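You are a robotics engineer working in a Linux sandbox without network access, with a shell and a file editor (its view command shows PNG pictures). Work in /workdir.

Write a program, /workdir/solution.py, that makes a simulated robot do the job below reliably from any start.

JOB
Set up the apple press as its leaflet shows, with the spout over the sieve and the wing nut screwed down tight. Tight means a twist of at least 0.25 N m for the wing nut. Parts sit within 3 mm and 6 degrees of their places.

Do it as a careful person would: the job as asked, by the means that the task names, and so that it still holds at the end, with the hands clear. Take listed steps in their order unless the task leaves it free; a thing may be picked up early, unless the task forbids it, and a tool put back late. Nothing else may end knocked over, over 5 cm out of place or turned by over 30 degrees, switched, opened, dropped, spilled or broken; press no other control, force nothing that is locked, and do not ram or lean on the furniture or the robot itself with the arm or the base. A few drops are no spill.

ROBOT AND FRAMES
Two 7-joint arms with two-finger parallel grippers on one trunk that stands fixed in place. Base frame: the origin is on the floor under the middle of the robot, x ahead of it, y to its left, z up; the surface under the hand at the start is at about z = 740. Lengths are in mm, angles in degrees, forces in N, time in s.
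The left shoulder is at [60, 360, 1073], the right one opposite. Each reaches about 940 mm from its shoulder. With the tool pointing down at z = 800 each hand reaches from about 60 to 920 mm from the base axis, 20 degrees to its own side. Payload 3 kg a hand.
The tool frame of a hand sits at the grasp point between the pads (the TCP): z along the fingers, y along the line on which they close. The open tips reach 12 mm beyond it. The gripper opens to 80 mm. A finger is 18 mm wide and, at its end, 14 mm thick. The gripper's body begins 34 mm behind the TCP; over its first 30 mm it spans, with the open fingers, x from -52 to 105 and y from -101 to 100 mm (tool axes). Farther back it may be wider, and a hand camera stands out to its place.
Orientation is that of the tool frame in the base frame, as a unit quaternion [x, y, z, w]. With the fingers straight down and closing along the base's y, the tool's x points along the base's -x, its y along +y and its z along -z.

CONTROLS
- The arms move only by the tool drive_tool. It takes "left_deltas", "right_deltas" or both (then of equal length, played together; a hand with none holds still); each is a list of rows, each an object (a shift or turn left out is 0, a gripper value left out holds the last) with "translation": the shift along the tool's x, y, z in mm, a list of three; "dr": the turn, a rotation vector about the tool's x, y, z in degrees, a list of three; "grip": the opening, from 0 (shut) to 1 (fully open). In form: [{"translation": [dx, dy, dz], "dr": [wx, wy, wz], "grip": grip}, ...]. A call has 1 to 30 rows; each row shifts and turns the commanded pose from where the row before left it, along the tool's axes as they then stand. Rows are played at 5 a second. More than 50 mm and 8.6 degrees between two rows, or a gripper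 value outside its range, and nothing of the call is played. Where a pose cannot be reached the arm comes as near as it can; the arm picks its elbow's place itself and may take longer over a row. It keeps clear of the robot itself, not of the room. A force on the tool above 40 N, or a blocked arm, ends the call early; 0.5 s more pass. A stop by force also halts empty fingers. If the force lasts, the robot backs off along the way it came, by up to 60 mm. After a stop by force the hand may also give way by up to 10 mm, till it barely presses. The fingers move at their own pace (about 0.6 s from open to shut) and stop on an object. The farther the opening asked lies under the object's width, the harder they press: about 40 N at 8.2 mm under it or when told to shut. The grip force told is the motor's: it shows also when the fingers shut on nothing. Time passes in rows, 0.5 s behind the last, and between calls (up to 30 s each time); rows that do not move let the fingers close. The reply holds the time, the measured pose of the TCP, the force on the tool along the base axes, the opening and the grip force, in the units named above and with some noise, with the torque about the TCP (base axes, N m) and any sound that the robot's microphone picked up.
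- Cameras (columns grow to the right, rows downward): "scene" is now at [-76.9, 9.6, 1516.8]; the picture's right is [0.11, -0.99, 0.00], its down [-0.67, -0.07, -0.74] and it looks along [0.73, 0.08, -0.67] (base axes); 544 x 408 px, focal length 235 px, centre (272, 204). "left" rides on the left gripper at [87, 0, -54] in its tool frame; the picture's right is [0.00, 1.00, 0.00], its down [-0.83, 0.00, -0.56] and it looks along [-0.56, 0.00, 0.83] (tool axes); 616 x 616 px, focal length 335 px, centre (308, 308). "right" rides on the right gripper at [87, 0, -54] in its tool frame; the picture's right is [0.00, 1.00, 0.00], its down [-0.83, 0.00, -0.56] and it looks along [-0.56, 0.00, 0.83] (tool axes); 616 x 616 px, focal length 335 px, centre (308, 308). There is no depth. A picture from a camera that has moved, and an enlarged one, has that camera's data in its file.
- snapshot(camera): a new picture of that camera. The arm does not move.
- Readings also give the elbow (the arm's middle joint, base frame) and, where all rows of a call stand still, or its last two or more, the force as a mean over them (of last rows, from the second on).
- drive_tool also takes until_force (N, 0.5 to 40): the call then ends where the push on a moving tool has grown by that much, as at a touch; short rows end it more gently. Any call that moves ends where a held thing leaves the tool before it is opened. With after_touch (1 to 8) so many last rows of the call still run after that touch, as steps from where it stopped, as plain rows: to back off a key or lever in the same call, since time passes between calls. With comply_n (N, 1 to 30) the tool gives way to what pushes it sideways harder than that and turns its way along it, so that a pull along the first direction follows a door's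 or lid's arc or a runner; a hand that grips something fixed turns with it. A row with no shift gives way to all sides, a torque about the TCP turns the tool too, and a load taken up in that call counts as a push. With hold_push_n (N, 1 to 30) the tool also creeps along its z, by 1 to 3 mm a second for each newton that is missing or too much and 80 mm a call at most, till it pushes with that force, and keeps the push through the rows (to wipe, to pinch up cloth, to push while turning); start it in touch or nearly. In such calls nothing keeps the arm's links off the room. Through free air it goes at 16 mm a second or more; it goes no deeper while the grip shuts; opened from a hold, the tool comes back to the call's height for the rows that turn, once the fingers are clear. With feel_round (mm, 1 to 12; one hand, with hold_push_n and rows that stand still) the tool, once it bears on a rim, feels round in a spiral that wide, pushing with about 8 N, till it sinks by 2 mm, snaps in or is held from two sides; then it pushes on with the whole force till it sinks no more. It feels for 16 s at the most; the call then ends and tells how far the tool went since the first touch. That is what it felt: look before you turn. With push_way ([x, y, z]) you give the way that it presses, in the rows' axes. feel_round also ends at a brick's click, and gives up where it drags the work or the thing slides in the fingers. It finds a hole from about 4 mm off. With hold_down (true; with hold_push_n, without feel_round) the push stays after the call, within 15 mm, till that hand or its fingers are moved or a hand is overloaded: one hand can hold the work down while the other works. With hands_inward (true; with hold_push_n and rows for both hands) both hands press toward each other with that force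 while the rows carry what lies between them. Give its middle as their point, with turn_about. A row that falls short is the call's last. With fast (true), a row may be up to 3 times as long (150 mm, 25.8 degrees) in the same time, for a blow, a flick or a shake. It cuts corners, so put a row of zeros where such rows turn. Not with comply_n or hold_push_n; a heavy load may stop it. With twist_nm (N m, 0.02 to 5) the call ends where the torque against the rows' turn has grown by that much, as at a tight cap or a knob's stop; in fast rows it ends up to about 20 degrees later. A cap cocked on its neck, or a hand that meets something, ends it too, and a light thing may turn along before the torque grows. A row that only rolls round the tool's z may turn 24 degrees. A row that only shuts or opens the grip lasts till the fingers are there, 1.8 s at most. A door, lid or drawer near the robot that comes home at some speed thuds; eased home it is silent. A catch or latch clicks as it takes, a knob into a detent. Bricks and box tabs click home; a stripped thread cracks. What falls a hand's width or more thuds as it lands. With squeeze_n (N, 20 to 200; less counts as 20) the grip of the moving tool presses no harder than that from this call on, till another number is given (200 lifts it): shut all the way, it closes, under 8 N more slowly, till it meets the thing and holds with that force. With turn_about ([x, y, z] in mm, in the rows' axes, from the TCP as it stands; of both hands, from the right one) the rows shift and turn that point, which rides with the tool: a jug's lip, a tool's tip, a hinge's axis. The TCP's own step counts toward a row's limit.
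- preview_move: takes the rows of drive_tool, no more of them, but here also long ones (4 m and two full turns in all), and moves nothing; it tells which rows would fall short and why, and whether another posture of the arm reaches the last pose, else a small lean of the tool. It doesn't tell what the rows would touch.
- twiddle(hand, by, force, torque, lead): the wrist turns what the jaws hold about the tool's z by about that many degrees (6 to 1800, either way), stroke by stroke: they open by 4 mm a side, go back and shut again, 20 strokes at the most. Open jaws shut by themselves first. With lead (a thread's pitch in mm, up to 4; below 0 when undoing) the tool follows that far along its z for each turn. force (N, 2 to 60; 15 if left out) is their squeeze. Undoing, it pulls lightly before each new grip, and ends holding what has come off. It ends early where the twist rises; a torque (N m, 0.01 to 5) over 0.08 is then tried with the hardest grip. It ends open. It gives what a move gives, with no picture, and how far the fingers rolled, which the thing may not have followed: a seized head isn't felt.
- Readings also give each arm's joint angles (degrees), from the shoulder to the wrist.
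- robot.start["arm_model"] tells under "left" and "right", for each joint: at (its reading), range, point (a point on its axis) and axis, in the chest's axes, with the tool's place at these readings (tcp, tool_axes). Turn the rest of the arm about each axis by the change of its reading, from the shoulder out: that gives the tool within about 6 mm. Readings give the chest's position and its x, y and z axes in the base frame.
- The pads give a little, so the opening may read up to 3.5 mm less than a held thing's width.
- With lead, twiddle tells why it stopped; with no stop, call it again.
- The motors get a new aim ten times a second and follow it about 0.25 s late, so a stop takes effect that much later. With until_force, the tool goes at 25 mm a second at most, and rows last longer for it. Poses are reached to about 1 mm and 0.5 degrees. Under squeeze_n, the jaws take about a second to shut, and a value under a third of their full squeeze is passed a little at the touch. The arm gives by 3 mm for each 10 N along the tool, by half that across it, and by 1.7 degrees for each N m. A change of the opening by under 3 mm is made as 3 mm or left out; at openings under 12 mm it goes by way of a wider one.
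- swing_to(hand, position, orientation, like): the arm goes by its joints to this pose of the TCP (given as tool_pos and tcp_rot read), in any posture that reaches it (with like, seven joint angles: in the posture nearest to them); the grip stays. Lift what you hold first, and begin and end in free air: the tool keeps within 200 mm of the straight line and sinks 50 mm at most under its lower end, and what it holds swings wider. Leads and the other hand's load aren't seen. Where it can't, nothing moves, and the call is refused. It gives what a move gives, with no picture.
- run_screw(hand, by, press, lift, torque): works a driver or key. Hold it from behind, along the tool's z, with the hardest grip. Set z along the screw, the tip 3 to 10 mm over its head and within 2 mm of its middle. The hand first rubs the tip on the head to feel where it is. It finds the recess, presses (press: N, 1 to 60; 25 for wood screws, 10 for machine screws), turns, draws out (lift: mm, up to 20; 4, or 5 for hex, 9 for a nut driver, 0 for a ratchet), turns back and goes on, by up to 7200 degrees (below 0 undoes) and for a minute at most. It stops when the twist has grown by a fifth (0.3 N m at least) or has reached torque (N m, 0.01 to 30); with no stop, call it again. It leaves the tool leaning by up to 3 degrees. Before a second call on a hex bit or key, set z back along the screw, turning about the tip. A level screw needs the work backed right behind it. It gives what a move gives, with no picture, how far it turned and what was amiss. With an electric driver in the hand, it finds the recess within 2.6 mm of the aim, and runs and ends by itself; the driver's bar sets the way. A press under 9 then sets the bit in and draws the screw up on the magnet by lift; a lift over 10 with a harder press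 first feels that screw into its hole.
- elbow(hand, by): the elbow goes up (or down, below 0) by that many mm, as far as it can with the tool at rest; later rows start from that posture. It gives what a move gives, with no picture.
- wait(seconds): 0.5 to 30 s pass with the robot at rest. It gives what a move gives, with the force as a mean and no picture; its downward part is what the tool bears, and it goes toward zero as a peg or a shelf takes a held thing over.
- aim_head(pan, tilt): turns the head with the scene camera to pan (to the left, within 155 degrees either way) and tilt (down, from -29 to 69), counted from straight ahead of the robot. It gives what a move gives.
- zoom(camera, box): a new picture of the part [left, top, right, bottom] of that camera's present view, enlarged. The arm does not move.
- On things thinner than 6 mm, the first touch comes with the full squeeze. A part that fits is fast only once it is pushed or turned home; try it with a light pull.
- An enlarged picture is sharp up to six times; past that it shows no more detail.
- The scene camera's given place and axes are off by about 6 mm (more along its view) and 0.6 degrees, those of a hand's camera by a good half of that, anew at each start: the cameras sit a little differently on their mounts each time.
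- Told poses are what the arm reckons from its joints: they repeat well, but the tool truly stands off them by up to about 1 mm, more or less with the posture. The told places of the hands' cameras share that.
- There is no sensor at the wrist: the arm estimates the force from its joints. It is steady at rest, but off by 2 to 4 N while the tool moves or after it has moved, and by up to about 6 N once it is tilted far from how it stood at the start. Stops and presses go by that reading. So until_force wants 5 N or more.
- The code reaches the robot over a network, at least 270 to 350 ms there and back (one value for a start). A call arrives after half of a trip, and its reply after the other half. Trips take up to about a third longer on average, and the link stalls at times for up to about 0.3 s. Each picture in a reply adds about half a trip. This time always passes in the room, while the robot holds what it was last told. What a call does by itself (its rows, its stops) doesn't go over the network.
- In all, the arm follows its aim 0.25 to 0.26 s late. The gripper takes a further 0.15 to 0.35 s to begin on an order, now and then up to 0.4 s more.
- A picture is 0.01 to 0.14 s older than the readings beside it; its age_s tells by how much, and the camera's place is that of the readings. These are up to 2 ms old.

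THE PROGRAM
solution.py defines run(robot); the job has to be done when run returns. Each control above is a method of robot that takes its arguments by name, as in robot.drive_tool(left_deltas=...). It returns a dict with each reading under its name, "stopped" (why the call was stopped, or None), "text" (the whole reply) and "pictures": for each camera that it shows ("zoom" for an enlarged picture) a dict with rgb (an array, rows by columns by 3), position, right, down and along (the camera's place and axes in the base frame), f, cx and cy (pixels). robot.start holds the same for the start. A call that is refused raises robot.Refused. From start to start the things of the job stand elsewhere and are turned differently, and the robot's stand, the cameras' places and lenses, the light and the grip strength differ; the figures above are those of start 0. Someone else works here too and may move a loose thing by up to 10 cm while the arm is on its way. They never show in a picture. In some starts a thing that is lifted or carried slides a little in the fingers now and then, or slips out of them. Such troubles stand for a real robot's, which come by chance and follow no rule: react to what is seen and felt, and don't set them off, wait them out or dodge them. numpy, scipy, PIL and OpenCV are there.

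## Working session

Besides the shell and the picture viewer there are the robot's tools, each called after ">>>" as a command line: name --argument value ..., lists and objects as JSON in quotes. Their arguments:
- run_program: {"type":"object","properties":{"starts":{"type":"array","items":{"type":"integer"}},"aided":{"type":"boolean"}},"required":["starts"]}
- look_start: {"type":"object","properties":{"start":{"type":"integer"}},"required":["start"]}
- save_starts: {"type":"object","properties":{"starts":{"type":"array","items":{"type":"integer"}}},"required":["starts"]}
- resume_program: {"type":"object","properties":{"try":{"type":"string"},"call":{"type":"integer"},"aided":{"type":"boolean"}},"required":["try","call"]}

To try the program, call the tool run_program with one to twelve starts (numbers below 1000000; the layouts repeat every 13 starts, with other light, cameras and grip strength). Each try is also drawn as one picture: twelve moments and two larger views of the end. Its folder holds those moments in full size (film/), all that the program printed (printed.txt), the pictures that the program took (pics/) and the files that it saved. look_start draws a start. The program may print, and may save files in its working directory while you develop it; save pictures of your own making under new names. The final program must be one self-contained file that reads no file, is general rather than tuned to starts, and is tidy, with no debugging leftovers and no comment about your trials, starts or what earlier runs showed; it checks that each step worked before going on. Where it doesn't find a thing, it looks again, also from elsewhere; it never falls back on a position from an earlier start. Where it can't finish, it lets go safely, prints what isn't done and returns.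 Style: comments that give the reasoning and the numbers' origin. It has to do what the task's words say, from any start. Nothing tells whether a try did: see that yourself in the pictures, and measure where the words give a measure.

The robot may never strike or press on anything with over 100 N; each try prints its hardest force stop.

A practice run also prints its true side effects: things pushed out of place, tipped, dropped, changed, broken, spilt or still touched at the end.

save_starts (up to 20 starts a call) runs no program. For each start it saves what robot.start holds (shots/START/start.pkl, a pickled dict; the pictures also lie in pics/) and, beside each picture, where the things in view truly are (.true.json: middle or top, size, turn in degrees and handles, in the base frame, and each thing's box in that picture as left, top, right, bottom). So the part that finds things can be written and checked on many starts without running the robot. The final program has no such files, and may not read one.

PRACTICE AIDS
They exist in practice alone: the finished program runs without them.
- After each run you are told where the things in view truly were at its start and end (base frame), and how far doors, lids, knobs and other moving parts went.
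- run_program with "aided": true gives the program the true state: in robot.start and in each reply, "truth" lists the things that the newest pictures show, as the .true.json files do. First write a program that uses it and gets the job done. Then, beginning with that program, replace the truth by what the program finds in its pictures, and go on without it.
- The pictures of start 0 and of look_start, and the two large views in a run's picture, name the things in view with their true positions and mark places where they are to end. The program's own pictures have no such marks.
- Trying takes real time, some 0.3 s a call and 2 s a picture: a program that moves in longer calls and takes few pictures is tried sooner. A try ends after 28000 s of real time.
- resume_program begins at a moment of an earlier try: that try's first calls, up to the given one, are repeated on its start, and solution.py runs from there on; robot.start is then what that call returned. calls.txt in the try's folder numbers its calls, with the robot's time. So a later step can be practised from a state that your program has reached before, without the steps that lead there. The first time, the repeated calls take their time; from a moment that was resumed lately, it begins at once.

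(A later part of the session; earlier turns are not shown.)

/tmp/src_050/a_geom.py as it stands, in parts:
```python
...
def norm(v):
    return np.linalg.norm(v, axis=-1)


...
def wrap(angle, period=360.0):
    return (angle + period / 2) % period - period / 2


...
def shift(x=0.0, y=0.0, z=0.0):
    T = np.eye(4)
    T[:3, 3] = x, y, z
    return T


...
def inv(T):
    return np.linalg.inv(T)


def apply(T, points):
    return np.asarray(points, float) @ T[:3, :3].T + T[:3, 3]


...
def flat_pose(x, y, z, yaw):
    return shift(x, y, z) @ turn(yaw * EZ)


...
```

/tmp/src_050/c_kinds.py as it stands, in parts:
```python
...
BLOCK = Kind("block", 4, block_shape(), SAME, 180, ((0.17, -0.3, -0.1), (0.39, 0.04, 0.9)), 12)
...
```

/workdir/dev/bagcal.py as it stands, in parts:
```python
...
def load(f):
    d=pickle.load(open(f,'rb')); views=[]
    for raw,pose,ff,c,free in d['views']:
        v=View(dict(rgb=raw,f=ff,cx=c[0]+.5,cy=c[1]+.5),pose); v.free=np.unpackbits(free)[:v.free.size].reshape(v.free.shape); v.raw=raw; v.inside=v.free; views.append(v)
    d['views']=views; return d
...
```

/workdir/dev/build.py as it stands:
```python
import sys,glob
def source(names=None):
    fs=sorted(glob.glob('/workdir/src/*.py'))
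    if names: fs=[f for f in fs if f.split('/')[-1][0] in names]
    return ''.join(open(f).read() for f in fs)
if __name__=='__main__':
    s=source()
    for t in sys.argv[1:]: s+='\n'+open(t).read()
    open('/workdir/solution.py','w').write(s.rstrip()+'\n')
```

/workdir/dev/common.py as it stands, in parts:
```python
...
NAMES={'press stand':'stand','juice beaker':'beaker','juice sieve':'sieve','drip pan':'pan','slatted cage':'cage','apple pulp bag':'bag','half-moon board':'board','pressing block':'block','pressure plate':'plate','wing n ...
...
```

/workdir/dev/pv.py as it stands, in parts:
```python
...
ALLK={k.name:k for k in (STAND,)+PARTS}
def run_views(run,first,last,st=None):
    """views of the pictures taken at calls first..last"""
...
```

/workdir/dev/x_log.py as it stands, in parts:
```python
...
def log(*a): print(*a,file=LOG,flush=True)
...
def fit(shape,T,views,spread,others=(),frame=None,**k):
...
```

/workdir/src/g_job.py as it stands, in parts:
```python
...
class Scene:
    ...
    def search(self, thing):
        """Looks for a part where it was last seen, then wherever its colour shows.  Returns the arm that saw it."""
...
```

```bash
cd /workdir && grep -v "err \[" runs/057_start72/log.txt | sed -n '/== take cage right g2/,/TROUBLE/p' | cut -c1-175 | head -60
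```

```text
== take cage right g2 cost=1.6 from [ 756.9  -142.31  740.04] yaw -134 to [635.27  52.98 823.28] yaw 71 cpu=47
 217 t=555 drive l n=24  p=[428.9, 488.9, 1111.4] F=[1.4, -1.7, -0.3] M=[0.1, -0.06, 0.19] o=15.1 g=0.0 q7=-27.5 q=[-39.4, -31.0, 17.6]  
 218 t=557 swing l n=0 {'hand': 'left', 'position': [428.9, 488.9, 1111.4], 'orientation': [-0.002, 1.0, -0.001, 0.0], 'like': [-21.289636505956434, -29.51628173264913, 1.7171
 219 t=561 drive r n=15  p=[718.6, -187.3, 907.4] F=[0.5, 0.7, -0.2] M=[0.14, 0.04, -0.03] o=22.1 g=0.1 q7=50.4 q=[-7.5, 55.3, 22.1]  
 220 snapshot right 
     fit cage share=0.80 d=[ 0.32  0.07 -0.02 -0.    0.    0.08] at=[ 757.21 -142.25  740.02] yaw=-134.1 tilt=0.0
 221 t=566 drive r n=3 {'until_force': 7.0} p=[719.7, -188.0, 822.5] F=[1.3, 1.1, -0.1] M=[-0.06, 0.24, 0.17] o=22.1 g=0.2 q7=47.6 q=[-6.3, 62.7, 20.4]  
 222 t=567 drive r n=1 {'until_force': 7.0} p=[718.7, -186.9, 818.3] F=[1.0, 0.7, -0.6] M=[0.03, 0.25, 0.15] o=22.1 g=0.0 q7=47.3 q=[-6.0, 63.2, 20.4]  
 223 t=569 drive r n=1  p=[718.5, -187.1, 818.2] F=[1.0, 0.4, -0.3] M=[-0.05, 0.3, 0.14] o=8.9 g=19.4 q7=47.1 q=[-6.2, 63.4, 20.5]  
 224 snapshot right 
     fit cage share=0.87 d=[-1.28 -0.8  -0.75 -0.53 -0.11  1.  ] at=[ 757.54 -144.04  739.49] yaw=-135.2 tilt=0.3
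 225 t=571 drive r n=1 {'until_force': 14.0} p=[718.6, -186.9, 847.7] F=[0.8, 1.8, -2.5] M=[-0.22, 0.21, -0.17] o=8.9 g=19.8 q7=48.2 q=[-6.5, 60.5, 20.7]  
== put [635.27  52.98 823.28] 70.8
 226 t=579 drive r n=30  p=[639.9, 91.7, 1114.0] F=[-0.2, -1.0, -3.3] M=[-0.27, -0.18, 0.25] o=8.9 g=20.2 q7=-82.2 q=[11.7, 34.0, 47.8]  
 227 t=580 drive r n=3  p=[650.9, 109.2, 1113.5] F=[-0.2, -0.2, -4.4] M=[-0.3, -0.37, 0.16] o=8.9 g=19.5 q7=-87.7 q=[11.5, 35.6, 48.1]  
 228 t=582 elbow r n=0 {'hand': 'right', 'by': 18.891986417374028} p=[651.4, 109.3, 1113.4] F=[-0.1, 0.1, -4.5] M=[-0.31, -0.2, 0.01] o=8.9 g=20.0 q7=-90.5 q=[24.8, 29.9, 27.7
 229 snapshot right 
     fit cage share=0.92 d=[-0.17 -0.14 -0.03  0.08 -0.09 -0.  ] at=[ 635.52   53.03 1034.95] yaw=70.8 tilt=0.2
 230 t=591 drive r n=7 {'until_force': 7.0} p=[651.6, 109.1, 926.3] F=[0.0, -0.1, -2.4] M=[-0.2, 0.0, 0.23] o=8.3 g=20.1 q7=-74.9 q=[28.0, 41.7, 21.3]  
 231 snapshot right 
     fit cage share=0.44 d=[-1.65 -2.82  1.25  1.36 -0.13  1.51] at=[635.53  55.33 846.07] yaw=70.5 tilt=1.8
     fit cage share=0.77 d=[-1.87 -0.46 -1.57 -0.95 -1.88  1.32] at=[632.43  56.05 845.5 ] yaw=69.1 tilt=2.5
 232 t=593 drive r n=2  p=[650.8, 109.8, 927.9] F=[-0.1, 0.1, -3.9] M=[-0.19, -0.25, 0.09] o=8.3 g=19.8 q7=-74.8 q=[28.9, 41.4, 20.5]  
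 233 t=595 drive r n=1 {'until_force': 7.0} p=[650.6, 109.2, 905.6] F=[-0.5, 0.2, -2.2] M=[-0.21, -0.24, 0.11] o=8.3 g=20.2 q7=-73.3 q=[29.5, 43.2, 19.5] STOP stopped in row 1
 234 t=597 drive r n=1 {'until_force': 7.0} p=[650.8, 109.5, 905.6] F=[-0.5, -0.4, -1.9] M=[-0.22, -0.19, 0.14] o=8.2 g=20.1 q7=-73.3 q=[29.5, 43.4, 19.5] STOP stopped in row 
 235 t=598 drive r n=4  p=[651.2, 109.6, 926.9] F=[-0.3, -0.3, -3.7] M=[-0.18, -0.13, -0.01] o=8.2 g=19.9 q7=-75.1 q=[29.3, 41.5, 20.0]  
 236 snapshot right 
     fit cage share=0.75 d=[-1.27 -1.76  0.4   0.61 -0.23  1.06] at=[635.55  54.96 846.42] yaw=70.4 tilt=1.0
     fit cage share=0.80 d=[-1.17  1.63 -3.02 -1.18 -2.13 -0.4 ] at=[632.98  54.47 847.56] yaw=70.1 tilt=1.9
 237 t=600 drive r n=2  p=[651.3, 108.8, 928.4] F=[-0.2, 0.0, -4.0] M=[-0.27, -0.08, -0.07] o=8.2 g=20.0 q7=-76.5 q=[29.2, 41.4, 20.2]  
 238 t=602 drive r n=1 {'until_force': 7.0} p=[651.9, 110.5, 905.9] F=[-0.3, -0.2, -2.1] M=[-0.24, -0.22, 0.11] o=8.2 g=19.5 q7=-74.9 q=[30.0, 43.7, 19.2] STOP stopped in row 
 239 t=604 drive r n=1 {'until_force': 7.0} p=[651.7, 110.1, 905.8] F=[-0.7, -0.2, -2.1] M=[-0.35, -0.29, 0.04] o=8.3 g=19.8 q7=-74.9 q=[30.1, 43.7, 19.1] STOP stopped in row 
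 240 t=606 drive r n=4  p=[651.9, 109.7, 927.0] F=[-1.0, 0.2, -5.4] M=[-0.37, -0.31, -0.08] o=8.2 g=20.1 q7=-76.6 q=[29.7, 41.7, 19.7]  
 241 snapshot right 
     fit cage share=0.81 d=[-0.61 -0.74  0.07  0.17 -0.15  0.5 ] at=[636.1   54.09 847.45] yaw=70.7 tilt=0.4
 242 t=607 drive r n=2  p=[650.8, 110.7, 927.7] F=[-1.3, -0.3, -4.9] M=[-0.28, -0.35, 0.03] o=8.2 g=20.0 q7=-76.8 q=[30.0, 41.7, 19.7]  
 243 t=610 drive r n=1 {'until_force': 7.0} p=[651.1, 110.8, 905.4] F=[-1.1, 1.1, -1.5] M=[-0.35, -0.23, 0.02] o=8.2 g=20.1 q7=-75.1 q=[30.6, 43.8, 18.7] STOP stopped in row 1
 244 t=611 drive r n=1 {'until_force': 7.0} p=[650.6, 110.3, 905.4] F=[-0.4, 0.9, -1.4] M=[-0.39, -0.21, 0.02] o=8.2 g=20.4 q7=-75.1 q=[30.6, 43.6, 18.7] STOP stopped in row 1
 245 t=613 drive r n=4  p=[650.9, 110.1, 927.5] F=[-0.8, -0.2, -4.7] M=[-0.37, -0.2, -0.05] o=8.2 g=19.7 q7=-76.8 q=[30.2, 41.6, 19.3]  
 246 snapshot right 
     fit cage share=0.79 d=[-0.28 -0.15 -0.12  0.02 -0.19  0.11] at=[635.    53.94 848.07] yaw=70.6 tilt=0.1
     fit cage share=0.77 d=[-1.11  0.99 -2.54 -0.62 -2.03 -0.28] at=[632.5   53.55 849.29] yaw=70.3 tilt=2.1
 247 t=615 drive r n=2  p=[649.4, 109.3, 928.0] F=[-0.1, 0.1, -4.5] M=[-0.45, -0.11, -0.03] o=8.2 g=19.7 q7=-76.7 q=[30.0, 41.1, 19.3]  
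 248 t=617 drive r n=1 {'until_force': 7.0} p=[650.2, 109.6, 905.6] F=[0.3, 2.2, -1.6] M=[-0.33, -0.23, 0.13] o=8.2 g=20.0 q7=-75.0 q=[31.0, 43.5, 18.3] STOP stopped in row 1 
 249 t=618 drive r n=1 {'until_force': 7.0} p=[650.2, 109.5, 905.6] F=[-0.1, 1.5, -1.4] M=[-0.35, -0.28, 0.05] o=8.2 g=20.0 q7=-74.8 q=[31.0, 43.4, 18.2] STOP stopped in row 1
 250 t=620 drive r n=4  p=[650.3, 108.8, 926.9] F=[-1.7, 0.8, -5.0] M=[-0.32, -0.5, -0.07] o=8.2 g=20.0 q7=-76.6 q=[30.5, 41.4, 18.8]  
 251 snapshot right 
     fit cage share=0.79 d=[-0.03  0.28 -0.27 -0.16 -0.16 -0.12] at=[634.36  52.4  847.79] yaw=70.6 tilt=0.3
     fit cage share=0.79 d=[-0.66  1.39 -2.26 -0.76 -1.59 -0.59] at=[632.29  51.91 848.82] yaw=70.4 tilt=1.8
 252 t=622 drive r n=2  p=[650.8, 108.9, 928.1] F=[-1.7, 0.9, -4.5] M=[-0.34, -0.48, -0.09] o=8.2 g=20.0 q7=-76.7 q=[30.3, 41.1, 18.8]  
 253 t=624 drive r n=1 {'until_force': 7.0} p=[650.0, 109.4, 905.6] F=[-1.0, 0.8, -2.2] M=[-0.26, -0.36, 0.2] o=8.2 g=20.4 q7=-74.5 q=[31.1, 43.3, 17.9] STOP stopped in row 1 
 254 t=626 drive r n=1 {'until_force': 7.0} p=[650.1, 109.3, 905.7] F=[-0.9, 0.6, -2.0] M=[-0.23, -0.36, 0.18] o=8.2 g=20.0 q7=-74.5 q=[31.2, 43.3, 17.8] STOP stopped in row 1
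 255 t=627 drive r n=4  p=[650.5, 107.8, 927.0] F=[-1.0, 0.4, -3.4] M=[-0.29, -0.26, 0.02] o=8.2 g=20.4 q7=-76.2 q=[30.7, 41.2, 18.4]  
 256 snapshot right 
     fit cage share=0.81 d=[-0.25 -0.22 -0.03  0.12 -0.19  0.07] at=[635.04  52.05 847.39] yaw=70.6 tilt=0.2
 257 t=629 drive r n=2  p=[652.5, 110.7, 927.7] F=[-1.2, 0.0, -3.1] M=[-0.26, -0.39, 0.0] o=8.2 g=20.2 q7=-76.9 q=[30.8, 41.6, 18.4]  
 258 t=631 drive r n=1 {'until_force': 7.0} p=[652.0, 110.5, 905.9] F=[-2.1, 0.1, -1.5] M=[-0.32, -0.38, 0.08] o=8.2 g=20.0 q7=-74.7 q=[31.5, 43.6, 17.4] STOP stopped in row 1
 259 t=633 drive r n=1 {'until_force': 7.0} p=[652.0, 110.6, 905.9] F=[-2.2, -0.6, -1.0] M=[-0.33, -0.33, 0.03] o=8.2 g=19.4 q7=-74.7 q=[31.5, 43.6, 17.4] STOP stopped in row 
 260 t=634 drive r n=4  p=[652.4, 109.9, 927.3] F=[-0.2, 0.2, -4.3] M=[-0.2, -0.39, -0.15] o=8.2 g=20.2 q7=-76.5 q=[31.1, 41.5, 18.0]  
 261 snapshot right 
```

```bash
cd /workdir/dev && cat > t_end.py <<'E'
from common import *
PL={'beaker':[(0,-102.8)],'sieve':[(0,-102.8)],'pan':[(0,-10.5)],'cage':[(0,0)],'bag':[(0,27.2),(0,-27.2)],'board':[(0,27.3),(0,-27.3)],'block':[(0,23),(0,-23),(23,0),(-23,0)],'plate':[(0,0)],'nut':[(0,0)]}
for pat in sys.argv[1:]:
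  for run in sorted(glob.glob(f'/workdir/runs/{pat}*')):
    fs=sorted(glob.glob(run+'/fits/*_truth.pkl')); seen={}
    for f in fs[-12:]:
        tr=pickle.load(open(f,'rb'))
        for t in tr:
            n=NAMES.get(t['name'])
            if n=='stand': st=t
    S=flat_pose(*st['centre'],st['yaw'])@shift(0,30); out={}
    for f in fs[-3:]:
        for t in pickle.load(open(f,'rb')):
            n=NAMES.get(t['name'])
            if n in PL:
                p=apply(inv(S),t['centre'])[:2]; k=np.argmin(norm(np.array(PL[n])-p)); d=p-PL[n][k]
                out[n+str(k)]=(norm(d),wrap(t['yaw']-st['yaw'],90) if n in('pan','bag','board','block') else 0)
    w=sorted(out,key=lambda k:-out[k][0])[:3]; y=max(out,key=lambda k:abs(out[k][1]))
    print(run[14:],len(out),*[f'{k} {out[k][0]:.1f}' for k in w],'| yaw',y,out[y][1])
E
OMP_NUM_THREADS=1 python3 t_end.py 046 050 057; python3 -c "
import pickle,glob
f=sorted(glob.glob('/workdir/runs/057_start73/fits/*_truth.pkl'))[-1]
for t in pickle.load(open(f,'rb'))[:4]: print(t)"
```

```text
046_start39 14 block2 2.2 block3 2.0 board0 1.7 | yaw pan0 1.0
046_start42 14 block3 2.2 bag1 1.8 board0 1.6 | yaw bag1 1.0
046_start49 14 block3 3.1 bag0 2.3 pan0 1.5 | yaw beaker0 0
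046_start51 14 pan0 1.9 block3 1.9 bag1 1.8 | yaw bag1 2.0
046_start58 13 block0 2.1 block3 2.1 cage0 1.4 | yaw block3 -1.0
046_start59 14 board0 2.1 bag0 1.8 cage0 1.8 | yaw bag1 -1.0
050_start60 14 block0 2.1 block3 1.7 pan0 1.6 | yaw bag0 1.0
050_start61 14 block3 1.8 block1 1.6 board1 1.5 | yaw block0 -1.0
050_start62 14 bag0 5.1 bag1 1.8 sieve0 1.7 | yaw bag0 -8.0
050_start63 14 pan0 2.5 plate0 1.4 sieve0 1.3 | yaw block1 -2.0
050_start64 14 bag0 2.9 sieve0 1.7 pan0 1.5 | yaw bag0 -2.0
050_start65 14 block0 3.0 bag0 2.1 block1 2.0 | yaw bag0 1.0
050_start66 14 block3 1.8 plate0 1.6 block0 1.5 | yaw block1 -4.0
050_start67 14 block1 1.0 bag0 1.0 cage0 1.0 | yaw bag0 1.0
050_start68 14 block3 2.2 block0 1.4 cage0 1.4 | yaw bag1 2.0
050_start69 14 board0 2.1 block2 2.0 block0 1.4 | yaw bag0 1.0
057_start70 14 bag0 2.0 block0 1.5 board1 1.4 | yaw pan0 -1.0
057_start71 14 board0 2.0 block3 1.8 sieve0 1.6 | yaw block1 -2.0
057_start72 14 bag1 1.8 sieve0 1.7 pan0 1.6 | yaw bag0 1.0
057_start73 14 block0 2.3 bag0 2.1 block3 1.6 | yaw bag1 2.0
057_start74 14 block1 3.1 bag0 2.1 block3 1.9 | yaw block0 -1.0
057_start75 14 block2 1.9 pan0 1.6 bag0 1.4 | yaw board1 1.0
057_start76 14 pan0 1.5 plate0 1.4 bag0 1.2 | yaw beaker0 0
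057_start77 14 plate0 1.9 pan0 1.5 cage0 1.4 | yaw board1 1.0
057_start78 14 block2 2.2 block1 1.5 block0 1.4 | yaw block2 1.0
057_start79 14 block0 2.8 block3 2.5 beaker0 1.4 | yaw block1 -1.0
057_start80 14 bag0 2.0 block2 1.0 cage0 1.0 | yaw pan0 1.0
057_start81 14 bag1 2.1 block3 2.0 cage0 1.4 | yaw bag1 1.0
{'name': 'press stand', 'centre': [619.0, 42.0, 873.0], 'size': [170.0, 240.0, 266.0], 'yaw': -91.0, 'tilt': 0, 'foot_top_z': [740.0, 1006.0]}
{'name': 'juice beaker', 'centre': [546.0, 44.0, 783.0], 'size': [56.0, 56.0, 50.0], 'yaw': -86.0, 'tilt': 0, 'foot_top_z': [758.0, 808.0]}
{'name': 'juice sieve', 'centre': [545.0, 43.0, 803.0], 'size': [58.0, 58.0, 27.0], 'yaw': -31.0, 'tilt': 0, 'foot_top_z': [790.0, 817.0]}
{'name': 'drip pan', 'centre': [637.0, 42.0, 831.0], 'size': [154.0, 175.0, 22.0], 'yaw': -91.0, 'tilt': 0, 'foot_top_z': [820.0, 842.0]}
```

```bash
cd /workdir/dev && cat > t_end2.py <<'E'
from common import *
PL=np.array([(0,23),(0,-23),(23,0),(-23,0)])
A=[];B=[]
for pat in sys.argv[1:]:
  for run in sorted(glob.glob(f'/workdir/runs/{pat}*')):
    fs=sorted(glob.glob(run+'/fits/*_truth.pkl')); TR=[pickle.load(open(f,'rb')) for f in fs]
    st=[t for tr in TR for t in tr if 'stand' in t['name']][-1]; S=flat_pose(*st['centre'],st['yaw'])@shift(0,30)
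    nut=np.mean([apply(inv(S),t['centre'])[:2] for tr in TR[-12:] for t in tr if 'nut' in t['name']],0)
    S=S@shift(*nut*0.6)
    hist={k:[] for k in range(4)}
    for tr in TR:
        for t in tr:
            if 'block' in t['name'] and t['centre'][2] in(937,957,936,956,938,958):
                p=apply(inv(S),t['centre'])[:2]; k=np.argmin(norm(PL-p)); d=p-PL[k]
                if norm(d)<8:
                    r=PL[k]/23; hist[k].append((d@r,np.cross(r,d)))
    ver=[l.split('True')[1].strip() for l in open(run+'/log.txt') if 'verdict block True' in l]
    s=''
    for k in range(4):
        a,b=np.array(hist[k][0]),np.array(hist[k][-1]); A.append(a);B.append(b)
        s+=f' | {a.round(1)}'+(f'->{b.round(1)}' if norm(a-b)>0.1 else '')
    print(run[14:],s)
A=np.array(A).reshape(-1,4,2);B=np.array(B).reshape(-1,4,2); print(A.mean(0),A.std(0)); print(B.mean(0),B.std(0))
E
OMP_NUM_THREADS=1 python3 t_end2.py 046 050 057 2>&1 | grep -v Warn
```

```text
  r=PL[k]/23; hist[k].append((d@r,np.cross(r,d)))
046_start39  | [-0.  -0.6] | [0.  0.8] | [1.2 0.6]->[1.2 1.6] | [ 1.8 -1.4]
046_start42  | [-1.  1.] | [ 0. -1.] | [-0. -1.] | [1. 1.]->[1. 2.]
046_start49  | [0.1 0.4] | [0.1 1.4] | [0.1 0.4] | [-2.9  0.6]
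046_start51  | [0.1 0.1] | [ 0.  -0.2] | [-0.1  0. ] | [-1.8 -0.9]
046_start58  | [-0.  -1.8]->[ 1.  -1.9] | [-1.  -0.7] | [-1.   0.2] | [ 0.9 -1.8]
046_start59  | [0.  0.2] | [-1.   0.6] | [0.2 0.4] | [ 0.8 -0.6]
050_start60  | [ 0.  -0.8]->[ 0.  -1.8] | [-1.  -0.4]->[-1.   0.6] | [0.2 0.4]->[1.2 0.4] | [-0.2 -0.6]->[-0.2 -1.6]
050_start61  | [ 0.4 -1.5] | [-0.1  1.3]->[-1.1  1.2] | [1.  0.6] | [ 0.4 -1.6]
050_start62  | [-0.9  0.4] | [0.1 0.4]->[-0.  -0.6] | [0.1 0.4]->[-0.9  0.5] | [-0.9  1.4]->[0.  0.4]
050_start63  | [0. 1.] | [0. 0.]->[ 0. -1.] | [-1.  0.] | [ 0. -0.]->[ 0. -1.]
050_start64  | [0.7 0.3] | [0.5 0.4] | [0.1 0. ] | [ 0.  -0.2]
050_start65  | [ 2.  -0.6]->[3.  0.3] | [-2.  -0.2] | [-0.8  1.6] | [ 0.8 -0.4]
050_start66  | [ 0.2 -0.5]->[ 0.4 -1.5] | [ 0.1 -0.6]->[-0.9 -0.7] | [-0.9 -0.6]->[-1.   0.4] | [ 0.2 -0.6]->[ 0.4 -1.6]
050_start67  | [ 0.  -0.2] | [ 0.  -0.2]->[ 1.  -0.2] | [-0.   0.8] | [ 0.  -0.2]
050_start68  | [-2.  1.]->[-1.  1.] | [ 1. -1.] | [-0. -1.] | [2. 1.]
050_start69  | [1. 0.]->[ 1. -1.] | [0. 1.] | [2. 0.] | [ 0. -0.]->[-1. -1.]
057_start70  | [ 0.1 -1.2]->[ 1.1 -0.9] | [0.5 1.2] | [-0.1 -0.1]->[-1.1 -0.3] | [ 0.9 -0.8]
057_start71  | [0.  0.2]->[-0.  -0.8] | [-0.  -0.8]->[-1.  -0.7] | [-0.9  1.2] | [-0.1 -1.8]
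057_start72  | [0.  0.2] | [-0.   0.6]->[ 0.  -0.4] | [0.2 0.4] | [-1.2  0.4]
057_start73  | [ 1.  -0.8]->[ 1.  -1.8] | [ 1.  -0.4]->[ 0.  -0.4] | [-0.8  0.4] | [-1.2 -0.6]
057_start74  | [ 1.2 -0.4] | [-3.  0.] | [0.9 1.6]->[-0.1  1.5] | [-0.6 -1.7]
057_start75  | [1.1 0.3] | [0.1 0.4]->[-0.9  0.5] | [-1.9 -0.4] | [1.  0.3]->[ 1.  -0.7]
057_start76  | [-1. -0.] | [1. 0.] | [-1.  0.] | [ 0. -1.]
057_start77  | [ 1.1 -0.3] | [0. 0.] | [-0.3  0.4]->[-0.3 -0.6] | [-0.6 -0.6]
057_start78  | [ 1.  -0.6] | [-1.   0.8] | [1.2 1.6] | [-0.2 -0.4]
057_start79  | [ 1.3 -1.4]->[ 1.5 -2.4] | [ 0.1 -0.6]->[-0.9 -0.7] | [0.  0.5] | [-1.7 -0.8]->[-1.6 -1.8]
057_start80  | [0.  0.2] | [-1.   0.3]->[-0.   0.4] | [-0.4  0.8]->[-0.4 -0.2] | [-0.5 -1.2]->[-0.6 -0.2]
057_start81  | [ 0. -1.] | [0. 0.]->[0. 1.] | [-0.  0.]->[1. 0.] | [2. 0.]
[[ 0.24 -0.23]
 [-0.2   0.12]
 [-0.07  0.33]
 [-0.   -0.46]] [[0.82 0.73]
 [0.85 0.68]
 [0.82 0.66]
 [1.14 0.85]]
[[ 0.38 -0.4 ]
 [-0.34  0.08]
 [-0.11  0.32]
 [-0.   -0.64]] [[0.86 0.92]
 [0.88 0.74]
 [0.89 0.69]
 [1.14 0.92]]
```

```bash
cd /workdir && for r in 057_start74 046_start49 050_start65 057_start79; do echo $r; grep "verdict block\|take block\|calib" runs/$r/log.txt | cut -c1-150; done
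```

```text
057_start74
calib [ 2.48 -1.07 -5.47  0.06  0.02 -0.2 ] [624.6   59.37 740.03] -6.193869243607292 0.858730920304059
calib [-7.52  3.24  8.3   0.05  0.07  0.09] [624.58  60.11 740.21] -6.0992385842965335 0.800977715152722
== take block right g11 cost=0.6 from [ 613.22 -239.27  740.01] yaw 153 to [627.08  82.23 927.23] yaw -6 cpu=51
   verdict block True [ 0.8 -0.3  0.9] 0.3 0.5
== take block right g11 cost=0.8 from [ 527.39 -148.8   740.06] yaw 156 to [622.12  36.5  927.23] yaw -6 cpu=54
   verdict block True [ 0.7 -0.2  0.7] -0.1 0.6
== take block right g28 cost=0.5 from [ 720.24 -459.52  740.01] yaw -156 to [647.47  56.88 947.23] yaw -96 cpu=56
   verdict block True [-0.3 -0.4  0.4] -0.4 0.5
== take block right g28 cost=0.7 from [ 635.47 -110.52  740.01] yaw -84 to [601.73  61.85 947.23] yaw -96 cpu=58
   verdict block True [-0.5 -2.   0.5] 0.4 0.6
046_start49
calib [-6.42  2.21  9.18  0.12  0.33  0.32] [606.72  54.41 740.16] 4.122582507301425 0.8949079491868539
calib [-4.54  2.14 -0.29 -0.17 -0.07 -0.05] [606.86  54.53 740.29] 4.129075301671647 0.9058762854354794
== take block left g11 cost=0.6 from [ 493.17 -146.53  740.05] yaw 95 to [605.2   77.47 927.49] yaw -176 cpu=123
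   verdict block True [-0.6 -2.1  0.4] -0.2 0.2
== take block right g11 cost=0.8 from [ 587.41 -174.67  740.05] yaw 134 to [608.37  31.47 927.36] yaw 4 cpu=126
   verdict block True [0.6 0.7 0.6] 0.1 0.8
== take block left g28 cost=0.5 from [ 453.87 -253.98  740.03] yaw 100 to [629.8   56.18 947.49] yaw 94 cpu=128
   verdict block True [ 1.3 -0.3  0.1] 0.2 0.3
== take block right g3 cost=0.6 from [ 608.87 -285.38  740.01] yaw -65 to [583.78  52.76 947.36] yaw -86 cpu=129
   verdict block True [-0.2 -0.6  0.4] -0.0 0.8
   verdict block True [-0.8 -0.4  0.1] -0.0 0.6
050_start65
calib [ 2.61  1.93 -0.81 -0.05 -0.07 -0.21] [687.87  27.39 739.94] 1.345916033778084 0.8823324818923651
calib [-1.33 -0.37  4.04  0.29  0.22 -0.17] [687.46  26.7  739.95] 1.247790308112163 0.8997669830709214
== take block left g11 cost=0.5 from [506.04 -28.38 739.96] yaw 89 to [686.96  49.7  927.15] yaw 1 cpu=62
   verdict block True [-0.   0.2  0.6] -0.0 0.1
== take block left g11 cost=0.8 from [ 582.18 -235.86  740.01] yaw -11 to [687.96   3.71 927.15] yaw 1 cpu=63
   verdict block True [ 0.8 -0.1  0.3] 0.2 0.3
== take block right g28 cost=0.8 from [ 810.56 -167.6   740.06] yaw 153 to [710.86  27.93 947.14] yaw -89 cpu=65
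   verdict block True [-0.9 -1.7  0.5] 0.2 0.5
== take block right g28 cost=1.2 from [ 814.66 -188.56  740.  ] yaw -76 to [664.87  26.85 947.14] yaw -89 cpu=81
   verdict block True [-0.7 -1.7  0.5] -0.2 0.3
057_start79
calib [ 3.54  1.86  0.15  0.08 -0.41 -0.28] [610.59  86.75 740.05] -6.232809642098416 0.8954989397775774
calib [-1.07  1.54  1.31  0.11  0.05 -0.18] [611.02  87.49 740.17] -6.0843929681889986 0.8316630436360867
== take block right g11 cost=0.6 from [ 534.93 -108.28  739.96] yaw 153 to [613.09 109.61 927.25] yaw -6 cpu=49
   verdict block True [ 0.3 -1.3  0.4] -0.1 0.5
== take block right g3 cost=0.8 from [ 605.22 -188.    739.95] yaw -88 to [608.1   63.88 927.25] yaw -6 cpu=51
   verdict block True [0.2 0.7 0.4] 0.1 0.4
== take block right g28 cost=0.5 from [690.61 -95.02 740.01] yaw -130 to [633.46  84.25 947.25] yaw -96 cpu=53
   verdict block True [-1.2 -0.6  0.5] -0.1 0.4
== take block right g3 cost=1.0 from [ 495.23 -322.24  739.94] yaw -95 to [587.73  89.24 947.25] yaw -96 cpu=54
   verdict block True [ 0.6 -0.2 -0.1] -0.0 0.3
```

```bash
cd /workdir && grep -B17 "verdict block True \[-0.5 -2. " runs/057_start74/log.txt | cut -c1-165;  grep -B15 "verdict block True \[-0.6 -2.1" runs/046_start49/log.txt | cut -c1-165; grep -B15 "verdict block True \[-0.9 -1.7" runs/050_start65/log.txt | cut -c1-165
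```

```text
     err [-0.   1.2 -1.5 -0.1 -0.3  0.1]
 406 snapshot right 
     fit block share=0.83 d=[-0.05  0.   -0.03  0.    0.06  0.02] at=[ 601.66   62.66 1033.72] yaw=-96.2 tilt=0.4
 407 t=1068 drive r n=4 {'until_force': 7.0} p=[597.9, 28.6, 971.6] F=[3.4, 2.1, 1.6] M=[-0.21, 0.2, 0.15] o=19.5 g=21.0 q7=-51.2 q=[8.1, 24.0, 28.0]  
     err [-0.1 -0.4  0.1 -0.2  0.2 -0. ]
 408 snapshot right 
     fit block share=0.83 d=[-0.02 -0.   -0.01  0.   -0.01  0.01] at=[601.64  61.35 955.26] yaw=-96.2 tilt=0.3
 409 t=1070 drive r n=2  p=[597.8, 28.6, 971.7] F=[3.3, 2.1, 1.6] M=[-0.2, 0.19, 0.14] o=19.5 g=21.4 q7=-51.2 q=[8.1, 24.0, 28.0]  
     err [-0.2 -0.4  0.2 -0.2  0.2 -0. ]
 410 t=1071 drive r n=1 {'until_force': 7.0} p=[598.5, 29.3, 963.1] F=[2.6, 1.3, -0.9] M=[-0.09, 0.13, 0.12] o=19.5 g=20.7 q7=-51.5 q=[8.1, 24.6, 28.0] STOP stopped 
 411 t=1073 drive r n=2  p=[598.5, 29.3, 963.1] F=[2.2, 1.3, -1.5] M=[-0.06, 0.15, 0.1] o=29.5 g=0.0 q7=-51.5 q=[8.1, 24.6, 28.0]  
 412 t=1077 drive r n=3 {'until_force': 7.0} p=[598.1, 29.2, 1051.1] F=[2.6, 2.1, -1.4] M=[-0.11, 0.27, -0.11] o=29.5 g=0.0 q7=-51.6 q=[6.7, 18.1, 29.6]  
     err [-0.4 -0.1  0.   0.   0.   0. ]
 413 snapshot right 
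     fit block share=0.87 d=[ 1.92 -0.77  0.47 -0.6  -0.04  0.41] at=[603.66  61.08 947.7 ] yaw=-95.8 tilt=0.6
     fit block share=0.90 d=[-0.14  0.28 -0.   -0.   -0.    0.44] at=[603.7   61.53 947.23] yaw=-95.8 tilt=0.0
     fit block share=0.87 d=[-0.01 -0.44  0.46 -0.6  -0.12 -0.04] at=[603.69  61.09 947.7 ] yaw=-95.8 tilt=0.6
   verdict block True [-0.5 -2.   0.5] 0.4 0.6
 414 t=1084 drive l n=5 {'until_force': 7.0} p=[632.1, 80.1, 952.9] F=[-1.9, -3.3, -2.4] M=[0.06, 0.0, -0.15] o=19.4 g=38.8 q7=30.7 q=[6.3, 38.3, 21.9]  
     err [-0.5  0.7 -0.1  0.   0.2 -0. ]
 415 snapshot left 
     fit block share=0.94 d=[-0.    0.02  0.02 -0.01  0.04  0.03] at=[604.38  77.88 935.7 ] yaw=-175.9 tilt=0.3
 416 t=1086 drive l n=2  p=[632.8, 79.1, 952.9] F=[-2.1, -1.5, -3.1] M=[-0.11, 0.0, -0.13] o=19.4 g=39.5 q7=30.8 q=[6.4, 38.1, 21.8]  
     err [ 0.2 -0.3 -0.2  0.2 -0.  -0.1]
 417 t=1087 drive l n=1 {'until_force': 7.0} p=[633.0, 79.0, 944.6] F=[-0.5, -1.0, -0.1] M=[-0.2, 0.31, -0.06] o=19.4 g=38.7 q7=30.6 q=[6.5, 38.8, 21.7]  
     err [ 0.4 -0.4  2.   0.   0.1 -0.1]
 418 t=1088 drive l n=2  p=[631.9, 79.0, 942.4] F=[0.9, -0.1, -1.7] M=[-0.23, 0.29, 0.0] o=29.3 g=0.1 q7=30.6 q=[6.5, 38.8, 21.7]  
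 419 t=1094 drive l n=4 {'until_force': 7.0} p=[631.7, 79.7, 1051.2] F=[-0.2, -1.4, -2.8] M=[0.02, 0.14, -0.26] o=29.3 g=0.1 q7=31.7 q=[6.8, 34.1, 22.2]  
     err [-0.2  0.7  0.8  0.   0.   0. ]
 420 snapshot left 
     fit block share=0.91 d=[-0.48 -0.03  0.   -0.    0.   -0.24] at=[604.72  75.34 927.49] yaw=-176.1 tilt=0.0
     fit block share=0.91 d=[-0.42 -2.08  0.38  0.11 -0.13 -0.21] at=[604.79  75.38 927.86] yaw=-176.1 tilt=0.2
     fit block share=0.91 d=[ 0.05 -0.01  0.39 -0.05 -0.09  0.02] at=[604.77  75.33 927.88] yaw=-176.1 tilt=0.1
   verdict block True [-0.6 -2.1  0.4] -0.2 0.2
     fit block share=0.81 d=[ 0.06 -0.04  0.06  0.    0.07 -0.  ] at=[ 711.18   27.67 1034.78] yaw=-88.7 tilt=0.2
 278 t=751 drive r n=4 {'until_force': 7.0} p=[711.3, -4.5, 972.0] F=[-0.8, 0.3, -0.6] M=[-0.1, -0.22, 0.17] o=19.5 g=23.6 q7=-63.7 q=[6.0, 39.5, 26.3]  
     err [-0.  -0.   0.4 -0.2 -0.  -0.1]
 279 snapshot right 
     fit block share=0.82 d=[ 0.01 -0.02  0.01  0.   -0.    0.01] at=[710.72  27.77 955.28] yaw=-88.7 tilt=0.2
 280 t=752 drive r n=2  p=[711.3, -4.5, 972.0] F=[-0.1, 0.5, -1.6] M=[-0.09, -0.11, 0.13] o=19.5 g=24.1 q7=-64.5 q=[5.6, 39.6, 26.6]  
     err [-0.  -0.   0.4  0.4  0.   0.5]
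 281 t=754 drive r n=1 {'until_force': 7.0} p=[711.8, -4.9, 963.7] F=[-0.5, -0.8, -0.7] M=[0.02, -0.15, 0.13] o=19.5 g=23.7 q7=-63.8 q=[6.0, 40.1, 26.1] STOP stopped
 282 t=756 drive r n=2  p=[711.7, -4.8, 963.7] F=[-0.7, -0.7, -0.8] M=[0.01, -0.15, 0.13] o=29.4 g=0.1 q7=-63.8 q=[6.0, 40.1, 26.1]  
 283 t=760 drive r n=3 {'until_force': 7.0} p=[711.0, -5.0, 1051.0] F=[-1.4, -0.1, -1.2] M=[-0.02, -0.25, -0.2] o=29.4 g=0.2 q7=-62.9 q=[5.8, 35.5, 27.2]  
     err [-0.7 -0.2 -0.7 -0.  -0.   0. ]
 284 snapshot right 
     fit block share=0.94 d=[-0.43  0.28  0.01  0.   -0.    0.23] at=[712.53  27.61 947.15] yaw=-88.4 tilt=0.0
     fit block share=0.94 d=[ 1.79 -0.85  0.51 -0.23 -0.4   0.18] at=[712.65  27.08 947.65] yaw=-88.5 tilt=0.5
     fit block share=0.94 d=[ 0.14 -0.54  0.52 -0.23 -0.46 -0.06] at=[712.68  27.06 947.67] yaw=-88.5 tilt=0.5
   verdict block True [-0.9 -1.7  0.5] 0.2 0.5
```

```bash
cd /workdir && cat dev/pv.py; grep -B26 "verdict block True \[-0.5 -2. " runs/057_start74/log.txt | head -10| cut -c1-165; grep -n "def fit" -A48 src/d_vision.py
```

```text
from common import *
import re
ALLK={k.name:k for k in (STAND,)+PARTS}
def run_views(run,first,last,st=None):
    """views of the pictures taken at calls first..last"""
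    run=glob.glob(f'/workdir/runs/{run}*')[0]; L=open(run+'/log.txt').read().split('\n')
    st=st or pickle.load(open(sorted(glob.glob(run+'/state_*.pkl'))[0],'rb'))
    pics=sorted((p for p in glob.glob(run+'/pics/*.png') if '/000_' not in p),key=lambda p:int(p.split('/')[-1].split('_')[0]))
    out=[];k=0;op={'l':80,'r':80}
    for l in L:
        m=re.match(r' *(\d+) (snapshot|zoom) (\w+)',l)
        if m:
            if first<=int(m[1])<=last:
                j=json.load(open(pics[k][:-4]+'.json')); j['rgb']=np.array(Image.open(pics[k]).convert('RGB'))
                mount,off=st['arms'][m[3]=='right'][:2]
                v=hand_view(j,shift(*off)@told_tool(j),mount,op[m[3][0]]); v.raw=j['rgb']; v.n=int(m[1]); v.side=m[3]; out.append(v)
            k+=1
        m=re.match(r' *\d+ t=\d+ drive (\w).* o=([-\d.]+)',l)
        if m: op[m[1]]=float(m[2])
    return out
def truth_at(run,n): return pickle.load(open(glob.glob(f'/workdir/runs/{run}*')[0]+f'/fits/{n:04d}_truth.pkl','rb'))
def state(run,n): return pickle.load(open(glob.glob(f'/workdir/runs/{run}*')[0]+f'/state_{n}.pkl','rb'))
 401 t=1052 drive r n=1 {'until_force': 7.0} p=[638.5, -142.8, 756.9] F=[1.0, 2.7, 0.3] M=[-0.27, -0.06, 0.24] o=29.5 g=0.0 q7=-84.1 q=[-3.4, 43.6, 21.8]  
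     err [ 0.1 -0.2  0.   0.2  0.1  0.2]
 402 t=1054 drive r n=1  p=[638.4, -142.8, 756.5] F=[1.1, 2.7, 0.3] M=[-0.29, -0.06, 0.18] o=19.5 g=20.8 q7=-84.1 q=[-3.3, 43.6, 21.8]  
 403 snapshot right 
     fit block share=0.84 d=[-0.15 -0.15 -0.18 -0.01 -0.16 -0.2 ] at=[ 635.17 -109.67  740.04] yaw=-83.7 tilt=0.1
 404 t=1056 drive r n=1 {'until_force': 14.0} p=[637.8, -142.1, 787.1] F=[-0.1, -0.1, -2.8] M=[0.15, -0.12, -0.22] o=19.5 g=20.9 q7=-85.0 q=[-3.1, 39.2, 21.8]  
     err [-0.6  0.7  0.6  0.  -0.   0.2]
== put [601.73  61.85 947.23] -96.2
 405 t=1063 drive r n=25  p=[597.9, 30.2, 1050.1] F=[1.7, 1.5, -1.8] M=[-0.18, 0.09, 0.02] o=19.5 g=20.9 q7=-51.1 q=[7.0, 18.2, 29.4]  
     err [-0.   1.2 -1.5 -0.1 -0.3  0.1]
140:def fit(shape, T, views, spread, others=(), frame=None, windows=(2.5, 1.5, 1.0, 0.7)):
141-    """Refines a pose.  spread: how far it may be off, along and about the axes of `frame` (level, if left out)."""
142-    frame = shift(*T[:3, 3]) if frame is None else frame
143-    local = inv(frame) @ T
144-
145-    def scene(x):
146-        return [(shape, frame @ nudged(SAME, x) @ local, view, view.pose, others) for view in views]
147-
148-    x, share = adjust(scene, spread, windows)
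149-    return scene(x)[0][1], share
150-
151-
152-def contrast_met(shape, poses, shifts, view, cell, others=(), most=200):
153-    """For each of the poses and each of its shifts: how much contrast up to `most` of the shape's edge points meet,
154-    in the picture scaled to cell mm a pixel."""
155-    shifts = np.broadcast_to(shifts, (len(poses), *shifts.shape[-2:]))
156-    middles = view.project(apply(poses[0], shape.middle) + shifts[0])
157-    size = view.pixel_size(apply(poses[0], shape.middle) + shifts[0].mean(0))
158-    margin = (1.3 * shape.radius + 25) / size
159-    low, high = (np.clip(v, 0, view.tone.shape[1::-1]).astype(int) for v in (middles.min(0) - margin, middles.max(0) + margin))
160-    scores = np.zeros(shifts.shape[:2])
161-    if (high - low).min() < 24:
162-        return scores
163-    scale = min(1.0, size / cell)
164-    small = cv2.resize(view.tone[low[1]:high[1], low[0]:high[0]], None, fx=scale, fy=scale, interpolation=cv2.INTER_AREA)
165-    small = cv2.GaussianBlur(small, (0, 0), 0.6)
166-    down, right = np.gradient(small + (small - small.mean(2, keepdims=True)), axis=(0, 1))
167-    # Eight maps of the contrast across each direction, less that along it, and a ninth of red lines.
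168-    maps = [norm(right * c + down * s) for c, s in arc(1.0, count=16)[:8].astype(np.float32)]
169-    maps = [np.maximum(maps[k] - maps[k - 4], 0) for k in range(8)]
170-    red = small[..., 0] - small[..., 1]
171-    maps.append(3 * np.maximum(red - cv2.GaussianBlur(red, (0, 0), 3), 0))
172-    maps = np.stack([cv2.GaussianBlur(m / (m + 0.08), (0, 0), 0.8) for m in maps])
173-    maps[:, [0, -1]] = maps[:, :, [0, -1]] = 0
174-    for k, T in enumerate(poses):
175-        points, normals, weights, drawn = (v[::1 + len(v) // most] for v in outline(shape, T, view, others))
176-        layer = np.where(drawn, 8, np.rint(np.arctan2(normals[:, 1], normals[:, 0]) * 8 / np.pi).astype(int) % 8)
177-        pixels = (view.project(points + shifts[k][:, None]) - low + 0.5) * scale
178-        u, v = np.moveaxis(np.clip(pixels, 0, np.array(maps.shape[:0:-1]) - 1).astype(int), -1, 0)
179-        scores[k] = maps[layer, v, u] @ np.sqrt(weights) / (np.sqrt(weights).sum() + most / 20)
180-    return scores
181-
182-
183-def scan(shape, poses, shifts, views, cell, others=(), handicap=0.0):
184-    """Tries each of the poses with each of the shifts, and returns the one whose edges meet the most contrast."""
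185-    scores = sum(contrast_met(shape, poses, shifts, view, cell, others) for view in views) - handicap
186-    i, j = np.unravel_index(scores.argmax(), scores.shape)
187-    return shift(*shifts[j]) @ poses[i]
188-
```

```bash
cd /workdir/dev && cat > t_blk.py <<'E'
from pv import *
R=[]
for run in sorted(glob.glob('/workdir/runs/05[07]*')):
    L=open(run+'/log.txt').read().split('\n'); name=run[14:]
    sts=sorted(glob.glob(run+'/state_*.pkl'),key=lambda f:int(f.split('_')[-1][:-4])); st=pickle.load(open(sts[0],'rb'))
    for i,l in enumerate(L):
        if 'verdict block True' not in l: continue
        j=i; snaps=[]; moves=[]
        while j>0 and not L[j].startswith('=='):
            m=re.match(r' *(\d+) snapshot (\w+)',L[j])
            if m: snaps.append(int(m[1]))
            m=re.match(r' *(\d+) t=\d+ drive (\w).*? p=(\[.*?\]).* o=(\S+) g=(\S+)',L[j])
            if m: moves.append((int(m[1]),np.array(eval(m[3])),float(m[5]),'STOP' in L[j]))
            j-=1
        if not L[j].startswith('== put') or len(snaps)<2: continue
        goal=np.array(re.search(r'\[(.*?)\]',L[j])[1].split(),float)
        fin=np.array(re.search(r'at=\[(.*?)\]',L[i-1])[1].split(),float)
        n=snaps[1]; d=pickle.load(open(f'{run}/fits/{n:04d}_block.pkl','rb')); v=run_views(name,n,n,st)[0]
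        others=[(ALLK[a].shape,T) for a,T in d['others']]; F=d['frame']
        X,sh=fit(BLOCK.shape,d['X'],[v],(0.12,1.5,0.12,0.1,0.3,0.1),others,F)
        X2,sh2=fit(BLOCK.shape,d['X'],[v],(1.5,1.5,1.5,1.5,1.5,1.5),others,F)
        y=F[:3,1]; at=[m for m in moves if m[0]<n][0]; rel=[m for m in moves if m[2]<5][-1]; td=[m for m in moves if m[2]>5][0]
        pred=d['X'][:3,3]+td[1]-at[1]
        row=((fin-goal)@y,(pred-goal)@y,(rel[1]-td[1])@y,(X-d['X'])[:3,3]@y,(X2-d['X'])[:3,3]@y,d['share'],sh,td[2],td[3]); R.append(row)
        if abs(row[0])>1.2: print(name,n,v.side,np.round(row,2))
R=np.array(R,float); print(len(R),'mean',R.mean(0),'sd',R.std(0))
res=R[:,0]-R[:,1]; print('resid',res.mean(),res.std(),[round(np.corrcoef(res,R[:,k])[0,1],2) for k in range(2,9)])
pickle.dump(R,open('/tmp/R.pkl','wb'))
E
OMP_NUM_THREADS=1 python3 t_blk.py
```

```text
050_start60 398 right [-1.25  0.68  0.    0.    0.02  0.81  0.81 37.2   1.  ]
050_start65 279 right [-1.8  -0.35  0.1  -0.01  0.03  0.82  0.82 23.7   1.  ]
050_start65 330 right [-1.76 -0.45  0.1  -0.02 -0.05  0.82  0.82 24.4   1.  ]
050_start68 321 right [ 1.42 -0.15 -0.2  -0.    0.01  0.94  0.94 27.2   0.  ]
050_start68 355 right [-1.4   0.27  0.    0.    0.    0.8   0.79 27.2   1.  ]
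050_start69 221 right [ 1.37  0.48  0.   -0.   -0.01  0.94  0.94 28.4   1.  ]
057_start73 246 right [ 1.44 -0.2   0.1  -0.    0.01  0.94  0.94 33.6   0.  ]
057_start74 408 right [-2.03 -0.48  0.   -0.    0.01  0.83  0.83 20.7   1.  ]
057_start75 587 right [-1.62 -1.22 -0.11 -0.01 -0.    0.94  0.94 24.8   0.  ]
057_start75 606 left [ 1.84  0.06 -0.09  0.02 -0.04  0.67  0.67 24.9   0.  ]
057_start79 290 right [ 1.29 -0.93 -0.1   0.   -0.01  0.94  0.94 37.2   0.  ]
057_start81 283 right [ 2.55  0.75  0.1  -0.    0.    0.94  0.94 35.8   1.  ]
88 mean [-0.06 -0.13  0.06  0.    0.01  0.9   0.9  31.51  0.33] sd [0.77 0.42 0.2  0.01 0.04 0.06 0.06 7.68 0.47]
resid 0.07139486270635699 0.6619179615336732 [np.float64(-0.07), np.float64(0.15), np.float64(0.0), np.float64(0.19), np.float64(0.19), np.float64(0.02), np.float64(-0.21)]
```

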